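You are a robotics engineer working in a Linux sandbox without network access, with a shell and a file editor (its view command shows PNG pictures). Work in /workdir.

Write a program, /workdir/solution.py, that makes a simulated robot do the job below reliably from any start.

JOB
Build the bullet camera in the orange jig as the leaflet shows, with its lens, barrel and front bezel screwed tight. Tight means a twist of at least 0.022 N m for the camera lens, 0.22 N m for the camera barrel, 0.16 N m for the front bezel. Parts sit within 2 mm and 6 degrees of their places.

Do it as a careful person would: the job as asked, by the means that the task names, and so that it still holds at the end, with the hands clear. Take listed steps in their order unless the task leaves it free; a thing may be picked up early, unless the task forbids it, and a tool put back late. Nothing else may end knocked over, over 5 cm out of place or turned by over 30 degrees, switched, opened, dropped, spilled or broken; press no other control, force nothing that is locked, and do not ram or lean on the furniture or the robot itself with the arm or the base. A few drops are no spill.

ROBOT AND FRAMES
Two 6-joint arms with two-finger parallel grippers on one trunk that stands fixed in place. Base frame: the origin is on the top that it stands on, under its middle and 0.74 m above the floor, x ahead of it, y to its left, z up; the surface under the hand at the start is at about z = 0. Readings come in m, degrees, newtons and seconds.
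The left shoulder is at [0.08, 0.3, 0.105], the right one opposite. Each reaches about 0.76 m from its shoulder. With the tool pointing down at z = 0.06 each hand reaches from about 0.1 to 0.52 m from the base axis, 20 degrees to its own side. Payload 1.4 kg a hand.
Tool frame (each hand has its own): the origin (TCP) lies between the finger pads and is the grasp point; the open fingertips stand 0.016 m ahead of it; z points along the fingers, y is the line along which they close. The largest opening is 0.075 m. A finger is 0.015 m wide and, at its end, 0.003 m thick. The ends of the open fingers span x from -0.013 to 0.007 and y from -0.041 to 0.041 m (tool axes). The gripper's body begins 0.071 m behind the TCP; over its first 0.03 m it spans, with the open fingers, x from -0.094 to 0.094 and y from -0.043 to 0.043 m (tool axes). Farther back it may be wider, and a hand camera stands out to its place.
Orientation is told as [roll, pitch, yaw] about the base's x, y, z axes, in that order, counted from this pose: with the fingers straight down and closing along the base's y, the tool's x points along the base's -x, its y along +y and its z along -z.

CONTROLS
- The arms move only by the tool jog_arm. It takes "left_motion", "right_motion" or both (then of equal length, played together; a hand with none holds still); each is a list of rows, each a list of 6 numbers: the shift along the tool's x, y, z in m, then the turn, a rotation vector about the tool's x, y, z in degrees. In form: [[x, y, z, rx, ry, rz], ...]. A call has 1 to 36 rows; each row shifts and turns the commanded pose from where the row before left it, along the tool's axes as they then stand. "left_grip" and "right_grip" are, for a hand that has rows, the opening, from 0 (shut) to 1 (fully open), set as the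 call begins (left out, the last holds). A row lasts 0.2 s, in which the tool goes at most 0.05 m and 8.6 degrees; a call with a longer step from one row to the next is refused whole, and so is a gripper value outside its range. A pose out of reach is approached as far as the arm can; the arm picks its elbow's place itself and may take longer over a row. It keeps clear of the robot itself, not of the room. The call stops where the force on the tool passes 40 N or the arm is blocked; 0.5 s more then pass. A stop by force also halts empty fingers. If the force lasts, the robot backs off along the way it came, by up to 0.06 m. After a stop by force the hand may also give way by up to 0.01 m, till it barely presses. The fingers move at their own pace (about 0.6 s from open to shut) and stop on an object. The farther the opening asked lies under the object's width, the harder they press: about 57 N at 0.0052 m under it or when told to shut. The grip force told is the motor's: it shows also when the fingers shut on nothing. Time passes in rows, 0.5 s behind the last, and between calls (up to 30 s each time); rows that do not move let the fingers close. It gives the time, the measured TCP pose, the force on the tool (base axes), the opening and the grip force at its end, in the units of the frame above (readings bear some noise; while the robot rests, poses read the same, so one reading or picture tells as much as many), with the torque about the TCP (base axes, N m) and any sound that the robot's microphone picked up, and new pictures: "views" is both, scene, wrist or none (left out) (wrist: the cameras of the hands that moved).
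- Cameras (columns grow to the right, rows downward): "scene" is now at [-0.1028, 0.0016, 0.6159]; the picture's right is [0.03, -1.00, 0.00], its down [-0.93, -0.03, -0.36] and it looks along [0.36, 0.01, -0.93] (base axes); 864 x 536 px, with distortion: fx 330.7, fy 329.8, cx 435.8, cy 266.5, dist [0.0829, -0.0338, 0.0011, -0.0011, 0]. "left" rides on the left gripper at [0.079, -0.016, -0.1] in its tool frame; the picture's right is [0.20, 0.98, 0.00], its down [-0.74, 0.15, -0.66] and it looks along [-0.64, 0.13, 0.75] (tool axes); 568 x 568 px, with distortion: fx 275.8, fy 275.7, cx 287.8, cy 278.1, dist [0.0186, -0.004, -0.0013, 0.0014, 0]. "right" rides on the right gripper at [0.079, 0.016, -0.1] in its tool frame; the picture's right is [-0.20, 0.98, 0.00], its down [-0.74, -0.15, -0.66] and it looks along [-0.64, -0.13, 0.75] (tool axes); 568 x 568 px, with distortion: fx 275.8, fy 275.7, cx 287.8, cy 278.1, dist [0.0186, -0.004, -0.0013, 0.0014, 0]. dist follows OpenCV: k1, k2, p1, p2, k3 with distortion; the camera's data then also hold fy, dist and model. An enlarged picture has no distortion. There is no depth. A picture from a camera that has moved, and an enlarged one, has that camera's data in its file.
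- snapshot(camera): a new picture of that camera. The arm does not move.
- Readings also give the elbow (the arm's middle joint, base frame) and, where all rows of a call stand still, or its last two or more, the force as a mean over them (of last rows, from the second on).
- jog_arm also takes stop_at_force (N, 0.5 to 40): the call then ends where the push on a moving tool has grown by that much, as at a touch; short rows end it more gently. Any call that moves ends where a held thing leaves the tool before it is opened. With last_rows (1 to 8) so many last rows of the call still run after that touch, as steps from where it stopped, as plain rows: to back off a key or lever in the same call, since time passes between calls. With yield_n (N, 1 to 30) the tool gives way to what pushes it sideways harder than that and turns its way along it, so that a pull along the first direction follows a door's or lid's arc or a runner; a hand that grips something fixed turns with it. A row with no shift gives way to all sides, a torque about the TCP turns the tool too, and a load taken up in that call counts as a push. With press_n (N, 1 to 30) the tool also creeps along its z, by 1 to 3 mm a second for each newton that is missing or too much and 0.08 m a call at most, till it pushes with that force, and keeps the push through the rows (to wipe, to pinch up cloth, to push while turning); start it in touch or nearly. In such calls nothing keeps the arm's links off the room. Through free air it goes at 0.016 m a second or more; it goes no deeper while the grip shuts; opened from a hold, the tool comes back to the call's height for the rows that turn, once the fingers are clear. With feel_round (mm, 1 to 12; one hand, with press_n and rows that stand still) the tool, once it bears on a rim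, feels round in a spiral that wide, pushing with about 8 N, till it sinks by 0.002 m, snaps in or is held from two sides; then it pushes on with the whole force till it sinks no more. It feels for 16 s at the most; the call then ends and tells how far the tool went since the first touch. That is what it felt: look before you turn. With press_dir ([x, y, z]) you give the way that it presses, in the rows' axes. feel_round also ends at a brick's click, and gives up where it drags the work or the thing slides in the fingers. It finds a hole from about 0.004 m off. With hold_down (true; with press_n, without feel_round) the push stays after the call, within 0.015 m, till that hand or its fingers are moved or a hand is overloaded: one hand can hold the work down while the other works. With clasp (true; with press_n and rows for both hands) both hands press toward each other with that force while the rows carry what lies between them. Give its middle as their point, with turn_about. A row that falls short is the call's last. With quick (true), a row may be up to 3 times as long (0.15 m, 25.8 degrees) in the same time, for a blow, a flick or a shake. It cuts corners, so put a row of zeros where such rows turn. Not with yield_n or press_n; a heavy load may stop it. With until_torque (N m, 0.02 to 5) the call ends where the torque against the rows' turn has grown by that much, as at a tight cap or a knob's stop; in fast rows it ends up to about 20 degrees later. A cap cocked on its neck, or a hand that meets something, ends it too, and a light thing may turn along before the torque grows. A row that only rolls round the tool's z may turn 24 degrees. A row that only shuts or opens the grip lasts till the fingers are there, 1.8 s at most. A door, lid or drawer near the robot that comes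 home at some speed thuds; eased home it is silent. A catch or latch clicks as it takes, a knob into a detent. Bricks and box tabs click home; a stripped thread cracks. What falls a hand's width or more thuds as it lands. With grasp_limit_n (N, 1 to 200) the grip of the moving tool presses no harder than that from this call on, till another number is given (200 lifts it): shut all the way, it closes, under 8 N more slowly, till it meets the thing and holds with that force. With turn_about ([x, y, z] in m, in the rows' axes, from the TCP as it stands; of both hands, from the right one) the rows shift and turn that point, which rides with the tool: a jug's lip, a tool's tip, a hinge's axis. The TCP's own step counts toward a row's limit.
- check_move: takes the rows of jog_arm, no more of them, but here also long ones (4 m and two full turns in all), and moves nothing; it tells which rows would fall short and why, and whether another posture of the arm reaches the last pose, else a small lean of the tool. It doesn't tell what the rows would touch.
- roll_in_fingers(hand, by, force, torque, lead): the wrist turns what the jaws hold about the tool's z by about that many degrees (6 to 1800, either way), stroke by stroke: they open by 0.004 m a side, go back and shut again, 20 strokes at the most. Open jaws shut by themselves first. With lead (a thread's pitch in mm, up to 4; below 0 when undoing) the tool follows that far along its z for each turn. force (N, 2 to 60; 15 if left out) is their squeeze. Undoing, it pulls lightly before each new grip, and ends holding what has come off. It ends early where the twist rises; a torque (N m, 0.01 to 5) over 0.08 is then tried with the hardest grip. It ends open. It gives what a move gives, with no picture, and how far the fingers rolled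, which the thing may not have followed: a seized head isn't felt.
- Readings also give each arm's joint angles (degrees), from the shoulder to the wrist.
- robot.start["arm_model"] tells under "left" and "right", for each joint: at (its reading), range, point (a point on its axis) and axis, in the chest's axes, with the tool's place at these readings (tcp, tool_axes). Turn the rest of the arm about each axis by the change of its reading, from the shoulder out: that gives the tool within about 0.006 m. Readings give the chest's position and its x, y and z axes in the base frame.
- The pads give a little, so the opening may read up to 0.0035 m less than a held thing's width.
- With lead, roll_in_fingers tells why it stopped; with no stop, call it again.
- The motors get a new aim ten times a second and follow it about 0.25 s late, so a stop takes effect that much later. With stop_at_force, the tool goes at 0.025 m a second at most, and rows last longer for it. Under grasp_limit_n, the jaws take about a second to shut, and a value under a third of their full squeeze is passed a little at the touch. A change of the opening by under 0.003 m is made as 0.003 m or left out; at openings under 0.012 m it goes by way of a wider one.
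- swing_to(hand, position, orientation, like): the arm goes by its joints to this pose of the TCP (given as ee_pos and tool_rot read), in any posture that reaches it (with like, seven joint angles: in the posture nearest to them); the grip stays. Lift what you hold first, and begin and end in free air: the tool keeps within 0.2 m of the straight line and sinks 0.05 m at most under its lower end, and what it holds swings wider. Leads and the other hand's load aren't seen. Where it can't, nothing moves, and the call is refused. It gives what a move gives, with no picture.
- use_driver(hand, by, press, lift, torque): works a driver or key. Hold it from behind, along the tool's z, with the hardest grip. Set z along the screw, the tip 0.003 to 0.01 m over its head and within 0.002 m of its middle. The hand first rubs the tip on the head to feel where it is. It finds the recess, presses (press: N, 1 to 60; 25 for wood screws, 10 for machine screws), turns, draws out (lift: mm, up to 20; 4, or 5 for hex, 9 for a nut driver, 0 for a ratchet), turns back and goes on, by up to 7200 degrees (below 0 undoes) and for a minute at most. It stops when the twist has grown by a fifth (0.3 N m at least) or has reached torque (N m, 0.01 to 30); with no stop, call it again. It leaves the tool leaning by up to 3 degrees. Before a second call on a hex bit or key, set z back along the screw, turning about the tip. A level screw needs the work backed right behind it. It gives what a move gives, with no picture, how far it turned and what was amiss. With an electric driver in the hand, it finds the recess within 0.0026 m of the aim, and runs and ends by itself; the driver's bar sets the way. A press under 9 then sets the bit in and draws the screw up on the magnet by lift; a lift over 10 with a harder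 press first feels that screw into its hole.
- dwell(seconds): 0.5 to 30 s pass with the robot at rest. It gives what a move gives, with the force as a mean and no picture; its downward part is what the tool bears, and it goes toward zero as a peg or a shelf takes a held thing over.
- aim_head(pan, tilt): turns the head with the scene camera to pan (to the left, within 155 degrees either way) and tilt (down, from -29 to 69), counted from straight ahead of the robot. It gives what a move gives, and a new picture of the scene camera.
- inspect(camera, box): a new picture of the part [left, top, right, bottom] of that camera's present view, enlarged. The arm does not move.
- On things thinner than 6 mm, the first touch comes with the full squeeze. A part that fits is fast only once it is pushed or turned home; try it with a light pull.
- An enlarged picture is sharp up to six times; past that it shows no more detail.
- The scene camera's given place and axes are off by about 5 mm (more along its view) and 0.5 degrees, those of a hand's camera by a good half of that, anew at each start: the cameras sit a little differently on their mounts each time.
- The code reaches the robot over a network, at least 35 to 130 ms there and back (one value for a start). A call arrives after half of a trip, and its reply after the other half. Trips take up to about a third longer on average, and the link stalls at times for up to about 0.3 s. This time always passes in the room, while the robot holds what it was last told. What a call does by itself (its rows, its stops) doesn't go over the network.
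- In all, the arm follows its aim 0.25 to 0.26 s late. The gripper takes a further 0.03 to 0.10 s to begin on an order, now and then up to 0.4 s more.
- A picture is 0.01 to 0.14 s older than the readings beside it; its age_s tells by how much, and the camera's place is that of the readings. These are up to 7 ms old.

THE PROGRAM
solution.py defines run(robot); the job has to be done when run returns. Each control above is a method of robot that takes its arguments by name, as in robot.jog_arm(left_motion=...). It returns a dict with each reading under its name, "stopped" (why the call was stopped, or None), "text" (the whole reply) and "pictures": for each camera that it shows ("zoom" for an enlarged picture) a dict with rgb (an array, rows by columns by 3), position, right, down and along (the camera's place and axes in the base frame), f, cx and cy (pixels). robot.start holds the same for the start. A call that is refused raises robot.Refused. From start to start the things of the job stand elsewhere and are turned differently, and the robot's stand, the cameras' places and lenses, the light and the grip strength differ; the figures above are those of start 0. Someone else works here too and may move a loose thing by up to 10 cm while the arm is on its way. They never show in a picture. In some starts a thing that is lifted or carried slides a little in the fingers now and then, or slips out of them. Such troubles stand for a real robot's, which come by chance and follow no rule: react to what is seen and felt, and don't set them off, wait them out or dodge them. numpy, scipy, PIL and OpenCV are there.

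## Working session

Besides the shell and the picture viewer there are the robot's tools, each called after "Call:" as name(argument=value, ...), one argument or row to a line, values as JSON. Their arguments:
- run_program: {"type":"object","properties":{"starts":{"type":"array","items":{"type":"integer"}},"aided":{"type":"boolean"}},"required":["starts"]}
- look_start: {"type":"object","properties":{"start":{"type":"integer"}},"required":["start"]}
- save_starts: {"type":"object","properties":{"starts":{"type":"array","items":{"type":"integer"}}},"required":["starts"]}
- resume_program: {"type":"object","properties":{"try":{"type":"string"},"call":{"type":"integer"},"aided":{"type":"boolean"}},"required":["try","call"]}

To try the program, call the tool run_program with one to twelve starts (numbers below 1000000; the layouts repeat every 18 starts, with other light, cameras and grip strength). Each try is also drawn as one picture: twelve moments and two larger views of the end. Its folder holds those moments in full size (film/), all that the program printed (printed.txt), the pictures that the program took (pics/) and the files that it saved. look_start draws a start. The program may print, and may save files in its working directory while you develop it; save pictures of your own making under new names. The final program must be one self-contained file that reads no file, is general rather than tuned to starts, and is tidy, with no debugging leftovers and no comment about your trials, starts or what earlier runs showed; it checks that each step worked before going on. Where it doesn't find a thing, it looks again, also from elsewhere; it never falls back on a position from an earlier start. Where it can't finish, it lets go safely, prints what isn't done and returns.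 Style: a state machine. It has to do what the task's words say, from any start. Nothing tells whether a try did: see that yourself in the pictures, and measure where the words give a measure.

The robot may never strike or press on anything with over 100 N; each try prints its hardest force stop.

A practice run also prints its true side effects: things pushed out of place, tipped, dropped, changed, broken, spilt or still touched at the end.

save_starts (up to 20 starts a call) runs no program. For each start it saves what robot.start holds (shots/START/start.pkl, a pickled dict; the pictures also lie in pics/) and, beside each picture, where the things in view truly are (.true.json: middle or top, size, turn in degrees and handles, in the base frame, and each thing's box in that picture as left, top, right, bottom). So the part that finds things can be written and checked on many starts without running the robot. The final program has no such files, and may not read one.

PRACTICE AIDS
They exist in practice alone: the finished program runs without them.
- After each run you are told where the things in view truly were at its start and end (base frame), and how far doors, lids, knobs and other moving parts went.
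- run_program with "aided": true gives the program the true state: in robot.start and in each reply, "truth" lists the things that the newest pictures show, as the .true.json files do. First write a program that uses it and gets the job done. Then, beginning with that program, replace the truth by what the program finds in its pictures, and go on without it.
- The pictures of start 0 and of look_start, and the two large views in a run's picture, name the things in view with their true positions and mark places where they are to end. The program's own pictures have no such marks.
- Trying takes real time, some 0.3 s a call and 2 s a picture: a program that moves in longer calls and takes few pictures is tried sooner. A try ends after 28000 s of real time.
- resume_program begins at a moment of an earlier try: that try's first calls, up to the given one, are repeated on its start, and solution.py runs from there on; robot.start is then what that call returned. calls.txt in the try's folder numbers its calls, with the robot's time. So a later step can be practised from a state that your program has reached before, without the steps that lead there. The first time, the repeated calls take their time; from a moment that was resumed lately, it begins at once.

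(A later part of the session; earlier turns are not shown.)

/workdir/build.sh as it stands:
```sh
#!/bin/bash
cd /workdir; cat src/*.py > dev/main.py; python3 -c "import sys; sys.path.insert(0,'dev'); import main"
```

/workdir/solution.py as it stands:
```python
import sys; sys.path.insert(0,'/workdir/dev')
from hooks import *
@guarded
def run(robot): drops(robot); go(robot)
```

```bash
cd /workdir; cat src/b2_kinds.py src/g_hand.py src/c_arm.py
```

```text
RODS = (-17, 0), (17, 0)


def jig_shape():
    shape = Shape().box((55, 40), 0, 6, rims=(12, 12)).box((30.3, 24.2), 6, 10, rims=(12, 0))
    shape.rectangle((30.3, 24.2), 18, count=12).rectangle((19.3, 14.9), 18, count=4)
    for a in (-1, 1):
        shape.box((6.4, 24.2), 10, 18, (a * 23.8, 0), (0, 0)).box((30.3, 5.4), 10, 18, (0, a * 18.7), (0, 0))
        for b in (-1, 1):
            shape.circle(3.6, 6, (a * 46.8, b * 31.4), 8)
    return shape.paint("orange", (22.5, 18))


def ribbed_board_shape():
    shape = Shape().box((85, 80), 0, 8, rims=(20, 20))
    for x, y, apart, half in (-44, 42, 15, 26), (44, 42, 12, 15), (44, -42, 12, 15), (-44, -42, 12, 15):
        for side in (-1, 1):
            shape.box((2.5, half), 8, 16, (x + side * apart, y), (0, 3))
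    return shape.paint("wood", (75, 8), (25, 8))


def peg_board_shape():
    shape = Shape().box((75, 45), 0, 8, rims=(20, 20)).tube(11.5, 8, 15, 7.3, (50, -24), (16, 16), 0)
    shape.tube(7.3, 8, 9, at=(50, -24), rims=(0, 0), flank=0)
    for at in (-50, -24), (-50, 24), (0, -24), (0, 24):
        shape.tube(2, 8, 12, at=at, rims=(0, 0), flank=1)
    return shape.paint("wood", (38, 8), (15, 8))


def leaflet_shape():
    corners = [(-210, 55, 265), (-210, -96, 0), (210, -96, 0), (210, 55, 265), (-210, 55, 265)]
    return Shape().line(corners, 40).hull(corners + [(-210, 96, 0), (210, 96, 0)])


def cap_shape():
    shape = Shape().box((17.1, 12.5), 0, 13, rims=(4, 0)).sleeve(29, 13, 23).tube(24, 23, 35, rims=(24, 64))
    for at in RODS:
        shape.tube(4, 35, 39, at=at, rims=(12, 12), flank=2).tube(2, 39, 74, at=at, rims=(0, 0), flank=16)
        shape.tube(0.78, 74, 77.1, at=at, rims=(0, 8), flank=0)
    return shape.paint("pale", (10, 35), (22, 35))


def ring_shape():
    return Shape().sleeve(29, 0, 4, 25.55).paint("blue", (27.2, 4))


def board_shape(thickness=1.6, bore=0, chips=None):
    shape = Shape().tube(23, 0, thickness, bore, rims=(64, 64), flank=0)
    for at in RODS:
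        shape.circle(2.5, thickness, at, 20)
    for a, b, row in product((-1, 1), (-1, 1), (-3, 0, 3)) if chips else ():
        shape.rectangle((1.65, 0.9), 2.4, (a * chips[0], b * chips[1] + row), 2)
    return shape


def power_board_shape():
    shape = board_shape(chips=(12.5, 12)).box((7, 7.7), 1.6, 10.3, (0, -6), (5, 5)).rectangle((7.3, 2.5), 10.7, (0, -6), 4)
    shape.box((7, 4), 1.6, 10.4, (0, 11), (5, 5)).rectangle((5.5, 2.05), 10.7, (0, 11), 5)
    return shape.paint("green", (21.3, 1.6))


def sensor_board_shape():
    shape = board_shape(chips=(11, 13.5)).sleeve(9.5, 1.2, 13.6, 6.35)
    for y in (-16.5, 16.5):
        shape.rectangle((3.5, 3), 2.7, (0, y), 4)
    return shape.paint("red", (21.3, 1.6))


def diode_ring_shape():
    shape = board_shape(6, 9.73)
    for angle in np.array([30, 54, 78, 102, 126, 150]) * DEG:
        for side in (-18, 18):
            at = side * np.cos(angle), side * np.sin(angle)
            shape.tube(2.6, 6, 9.5, at=at, rims=(8, 0), flank=1).circle(1.6, 10.2, at, 6)
    return shape.paint("dark", (12, 6))


def lens_shape():
    shape = Shape().tube(5.05, 0, 0.8, rims=(24, 0), flank=0).tube(5.85, 0.8, 6, rims=(0, 0), flank=1)
    shape.tube(7.03, 6, 15, rims=(32, 0), flank=5).tube(8.27, 15, 29, rims=(16, 32), flank=10)
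    shape.tube(7.43, 29, 30, rims=(0, 32), flank=0).circle(5.9, 30, count=24)
    return shape.paint("dark", (8.3, 27), (8.3, 19), (7.05, 10))


def sleeve_shape(radius, bore, height, colour):
    shape = Shape().sleeve(radius, 0, height, bore)
    return shape.paint(colour, ((radius + bore) / 2, height), (radius, 0.7 * height), (radius, 0.3 * height))


def barrel_shape():
    shape = Shape().tube(29, 0, 57.6, 24.6, rims=(0, 0), flank=12).tube(26.1, 57, 65, 24.8, rims=(0, 48), flank=2)
    for z in 0.6, 45.8, 48.8, 57.6:
        shape.circle(29, z)
    return shape.paint("pale", (29, 30), (29, 53))


def bezel_shape():
    shape = Shape(roughness=0.45).tube(29.8, 0.2, 13.7, rims=(64, 64)).circle(22.2, 14, count=64)
    return shape.paint("dark", (26, 14), (30, 7))


FINGERTIP = 15.5


def finger_shape(opening):
    """The outlines of both fingers as the hand's own camera sees them."""
    shape = Shape()
    for side in (-1, 1):
        for corners, count in (([(5, 0, 14.9), (-4.6, 0, 14.9)], 4), ([(6.6, 0.3, 14.9), (6.6, 2, 14.9)], 2),
                               ([(-4.6, 0, 14.9), (-17.6, 0, 0), (-41, 1.65, -25)], 10),
                               ([(6.6, 3.05, 14), (6.6, 7.65, -12.2), (6.6, 15.1, -30)], 12)):
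            shape.line((np.array(corners) + Y * opening / 2) * [1, side, 1], count)
    shape.skin = shape.edges[:, 0]
    return shape


@cache
def hand_shape(opening):
    """The solids of a gripper with its camera and motor."""
    shape = Shape()
    sections = [(FINGERTIP, -6, 3), (-12, -29, 7.7), (-36, -52, 17), (-50, -95, 21), (-71, -95, 24)]
    for side in (-1, 1):
        rings = np.array([[(x, side * (opening / 2 + y), z) for x in (7, (7 + back) / 2, back) for y in (0, thick)]
                          for z, back, thick in sections])
        for low, high in zip(rings, rings[1:]):
            shape.hull(np.linspace(low, high, 6).reshape(-1, 3))
    camera = Shape().box((12.5, 32), -12.5, 12.5).skin
    shape.hull(apply(shift([88, 0, -112]) @ turn(Y, -41 * DEG), camera)).box((51, 46), -92, -71, (-44, 0), (0, 0))
    return shape.tube(32, -200, -92, at=(-44, 0), rims=(0, 0), flank=0)


@dataclass(eq=False)
class Kind:
    """A sort of thing, and for a part how it is held."""
    name: str
    shape: Shape
    symmetry: int = 0       # in how many turns about its axis it looks the same; 0: in any
    grip: tuple = ()        # radius and height where it is held, and how far the fingertips go past there
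    squeeze: float = 20     # newtons
    may_lie: bool = False
    wall: float = 0         # the radius of its wall, if it is held by that


JIG = Kind("jig", jig_shape(), 2)
RIBBED_BOARD = Kind("ribbed board", ribbed_board_shape(), 1)
PEG_BOARD = Kind("peg board", peg_board_shape(), 1)
LEAFLET = Kind("leaflet", leaflet_shape(), 1)
CAP = Kind("tail cap", cap_shape(), 2, (29, 18, 6), 30)
RING = Kind("sealing ring", ring_shape(), 0, (2, 2, 2.2), 15, wall=27)
POWER = Kind("power board", power_board_shape(), 1, (23, 0.8, 4.5))
BRASS = Kind("brass spacer", sleeve_shape(5, 2.55, 12.4, "brass"), 0, (5, 7.5, 4.5), may_lie=True)
SENSOR = Kind("sensor board", sensor_board_shape(), 2, (9.5, 9, 4.5))
LENS = Kind("camera lens", lens_shape(), 0, (8.3, 24, 5.5), may_lie=True)
NYLON = Kind("nylon spacer", sleeve_shape(5, 2.55, 14, "pale"), 0, (5, 8.5, 5), may_lie=True)
DIODES = Kind("diode ring", diode_ring_shape(), 2, (23, 3, 6))
HOOD = Kind("lens hood", sleeve_shape(12.5, 9.2, 17.3, "dark"), 0, (12.5, 12, 5), 2, may_lie=True)
BARREL = Kind("camera barrel", barrel_shape(), 0, (29, 30, 9), may_lie=True)
BEZEL = Kind("front bezel", bezel_shape(), 0, (30, 8.5, 5.5))


# ---------------------------------------------------------------- the robot

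class Link:
    """Calls the robot and keeps its latest readings."""

    def __init__(self, robot):
        self.robot = robot
        self.readings = dict(robot.start)

    def __call__(self, control, **arguments):
        try:
            reply = getattr(self.robot, control)(**arguments)
        except self.robot.Refused as refusal:
            raise Setback(f"{control} was refused: {refusal}") from refusal
        self.readings.update(reply)
        return reply


def pose_of_picture(picture):
    axes = np.column_stack([picture["right"], picture["down"], picture["along"]])
    return shift(1000 * np.array(picture["position"])) @ turn(Rotation.from_matrix(axes).as_rotvec())


class Camera:
    """A camera on a carrier, the head or a hand, with a mount that is only roughly known."""

    def __init__(self, link, name, carrier, mount):
        self.link, self.name, self.carrier, self.mount = link, name, carrier, mount
        self.lens = link.robot.start["pictures"][name]
        self.size = np.array(self.lens["rgb"].shape[1::-1])

    def guess(self):
        return self.carrier.guess() @ self.mount.guess()

    def pixels(self, points):
        points = apply(inv(self.guess().pose), points)
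        flat = np.clip(points[:, :2] / np.maximum(points[:, 2:], 1), -1.3, 1.3)
        square = (flat ** 2).sum(1, keepdims=True)
        first, second = self.lens.get("dist", (0, 0))[:2]
        return flat * (1 + first * square + second * square ** 2) * self.lens["f"] + [self.lens["cx"], self.lens["cy"]]

    def faces(self, point):
        pixel = self.pixels(point[None])[0]
        return (pixel > 20).all() and (pixel < self.size - 20).all()

    def look(self, points):
        """An enlarged picture that takes in the points."""
        pixels = np.clip(self.pixels(points), 0, self.size)
        half = self.size / 2 * np.clip((np.ptp(pixels, axis=0) / self.size).max(), 1 / 6, 1)
        middle = np.clip((pixels.min(0) + pixels.max(0)) / 2, half, self.size - half)
        box = np.rint([*(middle - half), *(middle + half)]).astype(int).tolist()
        return View(self.link("inspect", camera=self.name, box=box)["pictures"]["zoom"], self.guess().pose)


class Head:
    def __init__(self, link, belief):
        self.link, self.belief = link, belief
        self.pose = pose_of_picture(link.robot.start["pictures"]["scene"])
        self.camera = Camera(link, "scene", self, Unknown(belief, np.eye(4), spread(5, 9, 0.5, 0.5)))

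    def guess(self):
        return self.belief.certain(self.pose)

    def aim(self, pan, tilt):
        self.pose = pose_of_picture(self.link("aim_head", pan=pan, tilt=tilt)["pictures"]["scene"])
        self.camera.mount.loosen(spread(0.5, 0.5, 0.1, 0.1))


class Hand:
    """One arm with its gripper and camera. Poses are true ones; joint angles are as read."""
    WIDEST = 75
    SHORT = "out of reach"
    # What the arm's calibration leaves unexplained, and over what travel that changes.
    WOBBLE, WOBBLE_TRAVEL = spread(0.6, 0.6, 0.17, 0.17), 200
    # The first joint bears no weight, so the arm stays behind its motor by up to this angle.
    BACKLASH = np.array([0.15, 0, 0, 0, 0, 0]) * DEG
    lag = 0 * BACKLASH

    def __init__(self, link, belief, side):
        self.link, self.side = link, side
        self.outward = 1 if side == "left" else -1
        self.arm = Kinematics(ARM_FEET[side])
        self.stand = Unknown(belief, self.arm.stand, spread(10, 4, 0.7, 1))
        self.offset = Unknown(belief, self.arm.offset, np.diag(np.square([1, 1, 1.5, 3, 3, 2])) * DEG ** 2)
        self.arm.sag[:] = np.array([0, 0.0004, 0.0004, 0.01, 0.008, 0]) * DEG
        self.sag = Unknown(belief, self.arm.sag, np.diag(np.square([0, 0.001, 0.002, 0.003, 0.003, 0])) * DEG ** 2)
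        self.wobble = Unknown(belief, np.eye(4), self.WOBBLE)
        mount = inv(self.read_pose) @ pose_of_picture(link.robot.start["pictures"][side])
        self.camera = Camera(link, side, self, Unknown(belief, mount, spread(2.2, 4, 0.25, 0.25)))
        self.aim = self.read_pose
        self.load = None
        self.calibrated = False
        self.troubles = []  # tool poses at which something went wrong

    def reading(self, name):
        return np.array(self.link.readings[f"{self.side}_{name}"], float)

    @property
    def read_pose(self):
        turning = Rotation.from_euler("xyz", self.reading("tool_rot"), degrees=True).as_rotvec()
        return shift(1000 * self.reading("ee_pos")) @ turn(turning) @ turn(Y, np.pi)

    @property
    def joints(self):
        return self.arm.read_joints(self.read_pose) + self.lag

    @property
    def aimed_joints(self):
        return self.arm.read_joints(self.aim)

    @property
    def opening(self):
        return 1000 * float(self.reading("width"))

    @property
    def shape(self):
        return hand_shape(round(self.opening))

    @property
    def pose(self):
        return self.arm.true_pose(self.joints) @ self.wobble.value

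    def guess(self):
        pose = self.arm.true_pose(self.joints)
        screws, levers = self.arm.screws(self.joints + self.arm.offset)
        slopes = (adjoint(self.arm.stand) @ self.stand.slopes
                  + screws.T @ (self.offset.slopes + levers[:, None] * self.sag.slopes))
        return Guess(pose, adjoint(inv(pose)) @ slopes) @ self.wobble.guess()

    def grips(self, part):
        """Whether the fingers stand as far apart as the part is wide."""
        radius = part.kind.grip[0]
        return abs(self.opening + 1.2 - 2 * radius) < min(radius, 3)

    def solids(self, margin=0):
        """The (shape, pose) of the gripper and the links, with a margin; below zero it slims the links alone."""
        links = [(shape.grown(margin), pose) for shape, pose in self.arm.links(self.joints)]
        return [(self.shape.grown(max(margin, 0)), self.pose)] + links

    def joints_for(self, poses):
        return self.arm.joints_for(poses @ inv(self.wobble.value))

    def _jog(self, aims, **options):
        """Sends the rows that lead through the aims; tells why they were cut short, if they were."""
        rows, before, joints = [], self.read_pose, self.joints
        for aim in aims:
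            step = to_twist(inv(self.aim) @ aim)
            row = np.r_[np.round(step[:3] / 1000, 4), np.round(step[3:] / DEG, 2)]
            self.aim = self.aim @ from_twist(np.r_[row[:3] * 1000, row[3:] * DEG])
            rows.append(row.tolist())
        reply = self.link("jog_arm", **{f"{self.side}_motion": rows}, **options)
        reason = reply["stopped"] or (self.SHORT if self.SHORT in reply["text"] else None)
        if reason:
            self.aim, aims = self.read_pose, []
        motors = self.arm.read_joints(self.read_pose)
        for passed in [*(self.arm.read_joints(aim) for aim in aims[:-3]), motors]:
            joints = np.clip(joints, passed - self.BACKLASH, passed + self.BACKLASH)
        self.lag = joints - motors
        moved = to_twist(inv(before) @ self.read_pose)
        keep = np.exp(-(15 + norm(moved[:3]) + 100 * norm(moved[3:])) / self.WOBBLE_TRAVEL)
        self.wobble.become(Guess(from_twist(keep * to_twist(self.wobble.value)), keep * self.wobble.slopes),
                           (1 - keep ** 2) * self.WOBBLE)
        return reason

    def can_follow(self, path):
        """Whether the robot's own check finds the joint angles of path in reach."""
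        poses = self.arm.read_pose(path[np.unique(np.linspace(0, len(path) - 1, 25).astype(int))])
        rows = to_twist(inv(poses[:-1]) @ poses[1:]) / np.repeat([1000, DEG], 3)
        verdict = self.link("check_move", **{f"{self.side}_motion": rows.tolist()})["text"]
        short = re.search(r"fall short: row ([\d, ]+)", verdict)
        return not short or short[1].strip() == "1"

    def follow(self, path, pace=35, rest=0, **options):
        """Moves through the joint angles of path, at pace mm a row, and then rests for so many rows."""
        if not np.isfinite(path).all():
            raise NoWay("a pose is out of reach")
        fine = np.concatenate([path[:1]] + [np.linspace(a, b, 21)[1:] for a, b in zip(path, path[1:])])
        poses = self.arm.read_pose(fine)
        steps = to_twist(inv(poses[:-1]) @ poses[1:])
        efforts = np.maximum(norm(steps[:, :3]) / pace, norm(steps[:, 3:]) / (min(pace, 7) * DEG))
        aims = list(self.arm.read_pose(paced(fine, efforts)[1:]))
        aims += aims[-1:] * rest
        for first in range(0, len(aims), 36):
            reason = self._jog(aims[first:first + 36], **options)
            if reason:
                return reason
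        return None

    def glide(self, *poses, pace=8, **options):
        """Moves straight from pose to pose."""
        path = [self.aimed_joints]
        for pose in poses:
            start = self.arm.true_pose(path[-1]) @ self.wobble.value
            path.extend(self.joints_for(between(start, pose, 1 + int(norm(pose[:3, 3] - start[:3, 3]) / 8))))
        return self.follow(np.clip(path, *self.arm.limits), pace, **options)

    def expect_no(self, stop):
        if stop:
            raise Setback(f"the {self.side} arm was stopped: {stop}")

    def error(self, pose):
        """How far the tool is from the pose, in base axes."""
        return self.pose[:3, 3] - pose[:3, 3]

    def trim(self, share):
        """Counts a share of what the tool, at rest in the air, trails its aim as part of the aim."""
        self.aim = self.aim @ from_twist(share * to_twist(inv(self.aim) @ self.read_pose))

    def settle(self, pose, tolerance=0.5, tries=4):
        """Corrects the aim until the tool, free in the air, has truly come to the pose."""
        for attempt in range(tries):
            if norm(self.error(pose) * [1, 1, 0.5]) < tolerance:
                break
            wanted = self.joints_for(pose)
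            wanted += np.clip(3 * (wanted - self.joints), -self.BACKLASH, self.BACKLASH)
            self.expect_no(self.follow(np.array([self.aimed_joints, wanted]), 5, rest=1))
            if norm(self.error(pose)) > 9 * 0.7 ** attempt:
                raise Setback(f"the {self.side} hand met something")
            self.trim(0.35)

    def grip(self, opening, force=200):
        share = float(np.clip(opening / self.WIDEST, 0, 1))
        self._jog([self.aim] * 2, grasp_limit_n=force, **{f"{self.side}_grip": share})

# ---------------------------------------------------------------- arms

class Kinematics:
    """One arm's geometry, as read from its motors and as calibrated.

    Its six angles have the same sense in both arms: the tool's rotation is
    Rz(q0) Ry(q1 + q2 + q3) Rx(q4) Rz(q5).
    """
    SHOULDER = np.array([20.0, 0, 105])
    UPPER_ARM = np.array([0, 0, 264.0])
    FOREARM = np.array([-60.0, 0, 245])
    WRIST = np.array([0, 0, 74.0])
    HAND = np.array([44, 0, 166.3])
    HAND_MASS_AT = np.array([-37.0, 0, -110, 1])
    AXES = np.array([Z, Y, Y, Y, X, Z])
    LIMITS = np.array([[-145, -87, 8, -87, -80, -117], [145, 117, 174, 87, 80, 117]]) * DEG
    LINKS = {1: Shape().box((36, 50), -35, 300, rims=(0, 0)),
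             2: Shape().box((40, 36), -30, 275, (-50, 0), (0, 0)),
             3: Shape().tube(36, -30, 45, rims=(0, 0)).box((66, 31), 45, 105, (-33, 0), (0, 0))}

    def __init__(self, foot):
        self.foot = foot
        self.offset = np.zeros(6)
        self.sag = np.zeros(6)
        self.stand = np.eye(4)

    def frames(self, joints):
        """The frames of the six joints and of the tool, as read."""
        links = [self.foot, self.SHOULDER, self.UPPER_ARM, self.FOREARM, self.WRIST, np.zeros(3)]
        steps = shift(links) @ turn(self.AXES, joints)
        frames = [steps[..., 0, :, :]]
        for index in range(1, 6):
            frames.append(frames[-1] @ steps[..., index, :, :])
        return np.stack(frames + [frames[-1] @ shift(self.HAND)], -3)

    def read_pose(self, joints):
        return self.frames(joints)[..., 6, :, :]

    def read_joints(self, pose):
        """The inverse of read_pose; NaN where the arm is too short."""
        wrist = pose[..., :3, 3] - pose[..., :3, :3] @ self.HAND - self.foot
        swing = np.arctan2(wrist[..., 1], wrist[..., 0])
        hand = turn(Z, -swing) @ pose
        pitch = np.arctan2(hand[..., 0, 2], hand[..., 2, 2]) % (2 * np.pi)
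        out = norm(wrist[..., :2]) - self.SHOULDER[0] - self.WRIST[2] * np.sin(pitch)
        up = wrist[..., 2] - self.SHOULDER[2] - self.WRIST[2] * np.cos(pitch)
        upper, fore = norm(self.UPPER_ARM), norm(self.FOREARM)
        with np.errstate(invalid="ignore"):
            bend = np.arccos((out ** 2 + up ** 2 - upper ** 2 - fore ** 2) / (2 * upper * fore))
        shoulder = np.arctan2(out, up) - np.arctan2(fore * np.sin(bend), upper + fore * np.cos(bend))
        elbow = bend - np.arctan2(self.FOREARM[0], self.FOREARM[2])
        return np.stack([swing, shoulder, elbow, pitch - shoulder - elbow,
                         -np.arcsin(np.clip(hand[..., 1, 2], -1, 1)),
                         np.arctan2(hand[..., 1, 0], hand[..., 1, 1])], -1)

    def screws(self, joints):
        """Each joint's twist in the base frame, and the lever of the hand's weight about it."""
        frames = self.stand @ self.frames(joints)
        axes = np.einsum("...jab,jb->...ja", frames[..., :6, :3, :3], self.AXES)
        points = frames[..., :6, :3, 3]
        mass = (frames[..., 6:, :3, :] @ self.HAND_MASS_AT)
        return np.concatenate([np.cross(points, axes), axes], -1), np.cross(mass - points, axes)[..., 2]

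    def true_pose(self, joints):
        joints = joints + self.offset
        return self.stand @ self.read_pose(joints + self.sag * self.screws(joints)[1])

    def joints_for(self, pose):
        """The inverse of true_pose."""
        sagged = self.read_joints(inv(self.stand) @ pose)
        return sagged - self.sag * self.screws(np.nan_to_num(sagged))[1] - self.offset

    def links(self, joints):
        """The arm's links as (shape, pose) solids."""
        frames = self.stand @ self.frames(joints + self.offset)
        return [(shape, frames[..., index, :, :]) for index, shape in self.LINKS.items()]

    @property
    def limits(self):
        """The joint angles that neither the controller nor the true end stops forbid."""
        return np.clip(self.LIMITS, *(0.98 * self.LIMITS - self.offset))

    def elbow_room(self, joints):
        """How much further the elbow may fold before the hand, or sooner its camera, nears the upper arm."""
        elbow, pitch, swing, roll = np.moveaxis(joints[..., 2:], -1, 0) / DEG
        camera_inward = np.exp(-((roll - 10 * np.sign(self.foot[1]) - 0.5 * swing) / 25) ** 4)
        return (191.5 - 0.71 * pitch - camera_inward * (31.5 - 0.27 * pitch) - elbow) * DEG

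    def shoulder_room(self, joints):
        """About how much further the shoulder may lean back before the wrist nears the first joint's axis."""
        wrist = self.frames(joints * [0, 1, 1, 1, 0, 0])[..., 4, :3, 3] - self.foot
        return (wrist[..., 0] - 70) / 250

    def path_through(self, corners):
        """Joint angles at short steps through the corners, bent so that the arm keeps clear of itself."""
        inside = np.clip(corners, *self.limits)
        path = paced(inside, abs(np.diff(inside, axis=0)).max(1) / (2 * DEG))
        for joint, sense, room in (2, 1, self.elbow_room(path)), (1, -1, self.shoulder_room(path)):
            wanted = np.minimum(np.linspace(room[0], room[-1], len(path)), 4 * DEG)
            path[:, joint] += sense * np.minimum(room - wanted, 0)
        return np.vstack([corners[0], path])

    def joint_slack(self, joints):
        """How far the joint nearest to its end is from it."""
        low, high = self.limits
        return np.min([np.minimum(joints - low, high - joints).min(-1), self.elbow_room(joints),
                       self.shoulder_room(np.nan_to_num(joints))], axis=0)

    def slack(self, pose):
        """The joints' slack at a pose; below zero if it is out of reach."""
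        return np.nan_to_num(self.joint_slack(self.joints_for(pose)), nan=-1)
```

```bash
cd /workdir; ./build.sh; cp dev/main.py solution.py; rm -rf /tmp/src050; cp -r src /tmp/src050; grep -n "open(\|truth\|pickle" solution.py; head -40 solution.py
```

```text
"""Builds the bullet camera in the orange jig.

The parts are found by fitting edge models to enlarged pictures. The same fits
calibrate the arms, whose readings are some degrees off. A state machine then
takes the parts in the leaflet's order: find, plan, pick, fit, screw, check.

Lengths are in mm and angles in radians; a pose is a 4 x 4 matrix.
"""
import re
from contextlib import suppress
from copy import copy
from dataclasses import dataclass, field
from functools import cache, cached_property
from itertools import chain, islice, product

import cv2
import numpy as np
from scipy.spatial import ConvexHull
from scipy.spatial.transform import Rotation

DEG = np.pi / 180
X, Y, Z = np.eye(3)


class Setback(Exception):
    """A step did not work out; the state machine looks again and retries."""


class NoWay(Setback):
    """A move can't be planned; nothing has moved."""


# ---------------------------------------------------------------- poses

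def shift(offset):
    """The pose (or stack of poses) of a pure translation."""
    offset = np.asarray(offset, float)
    pose = np.tile(np.eye(4), offset.shape[:-1] + (1, 1))
    pose[..., :3, 3] = offset
    return pose
```

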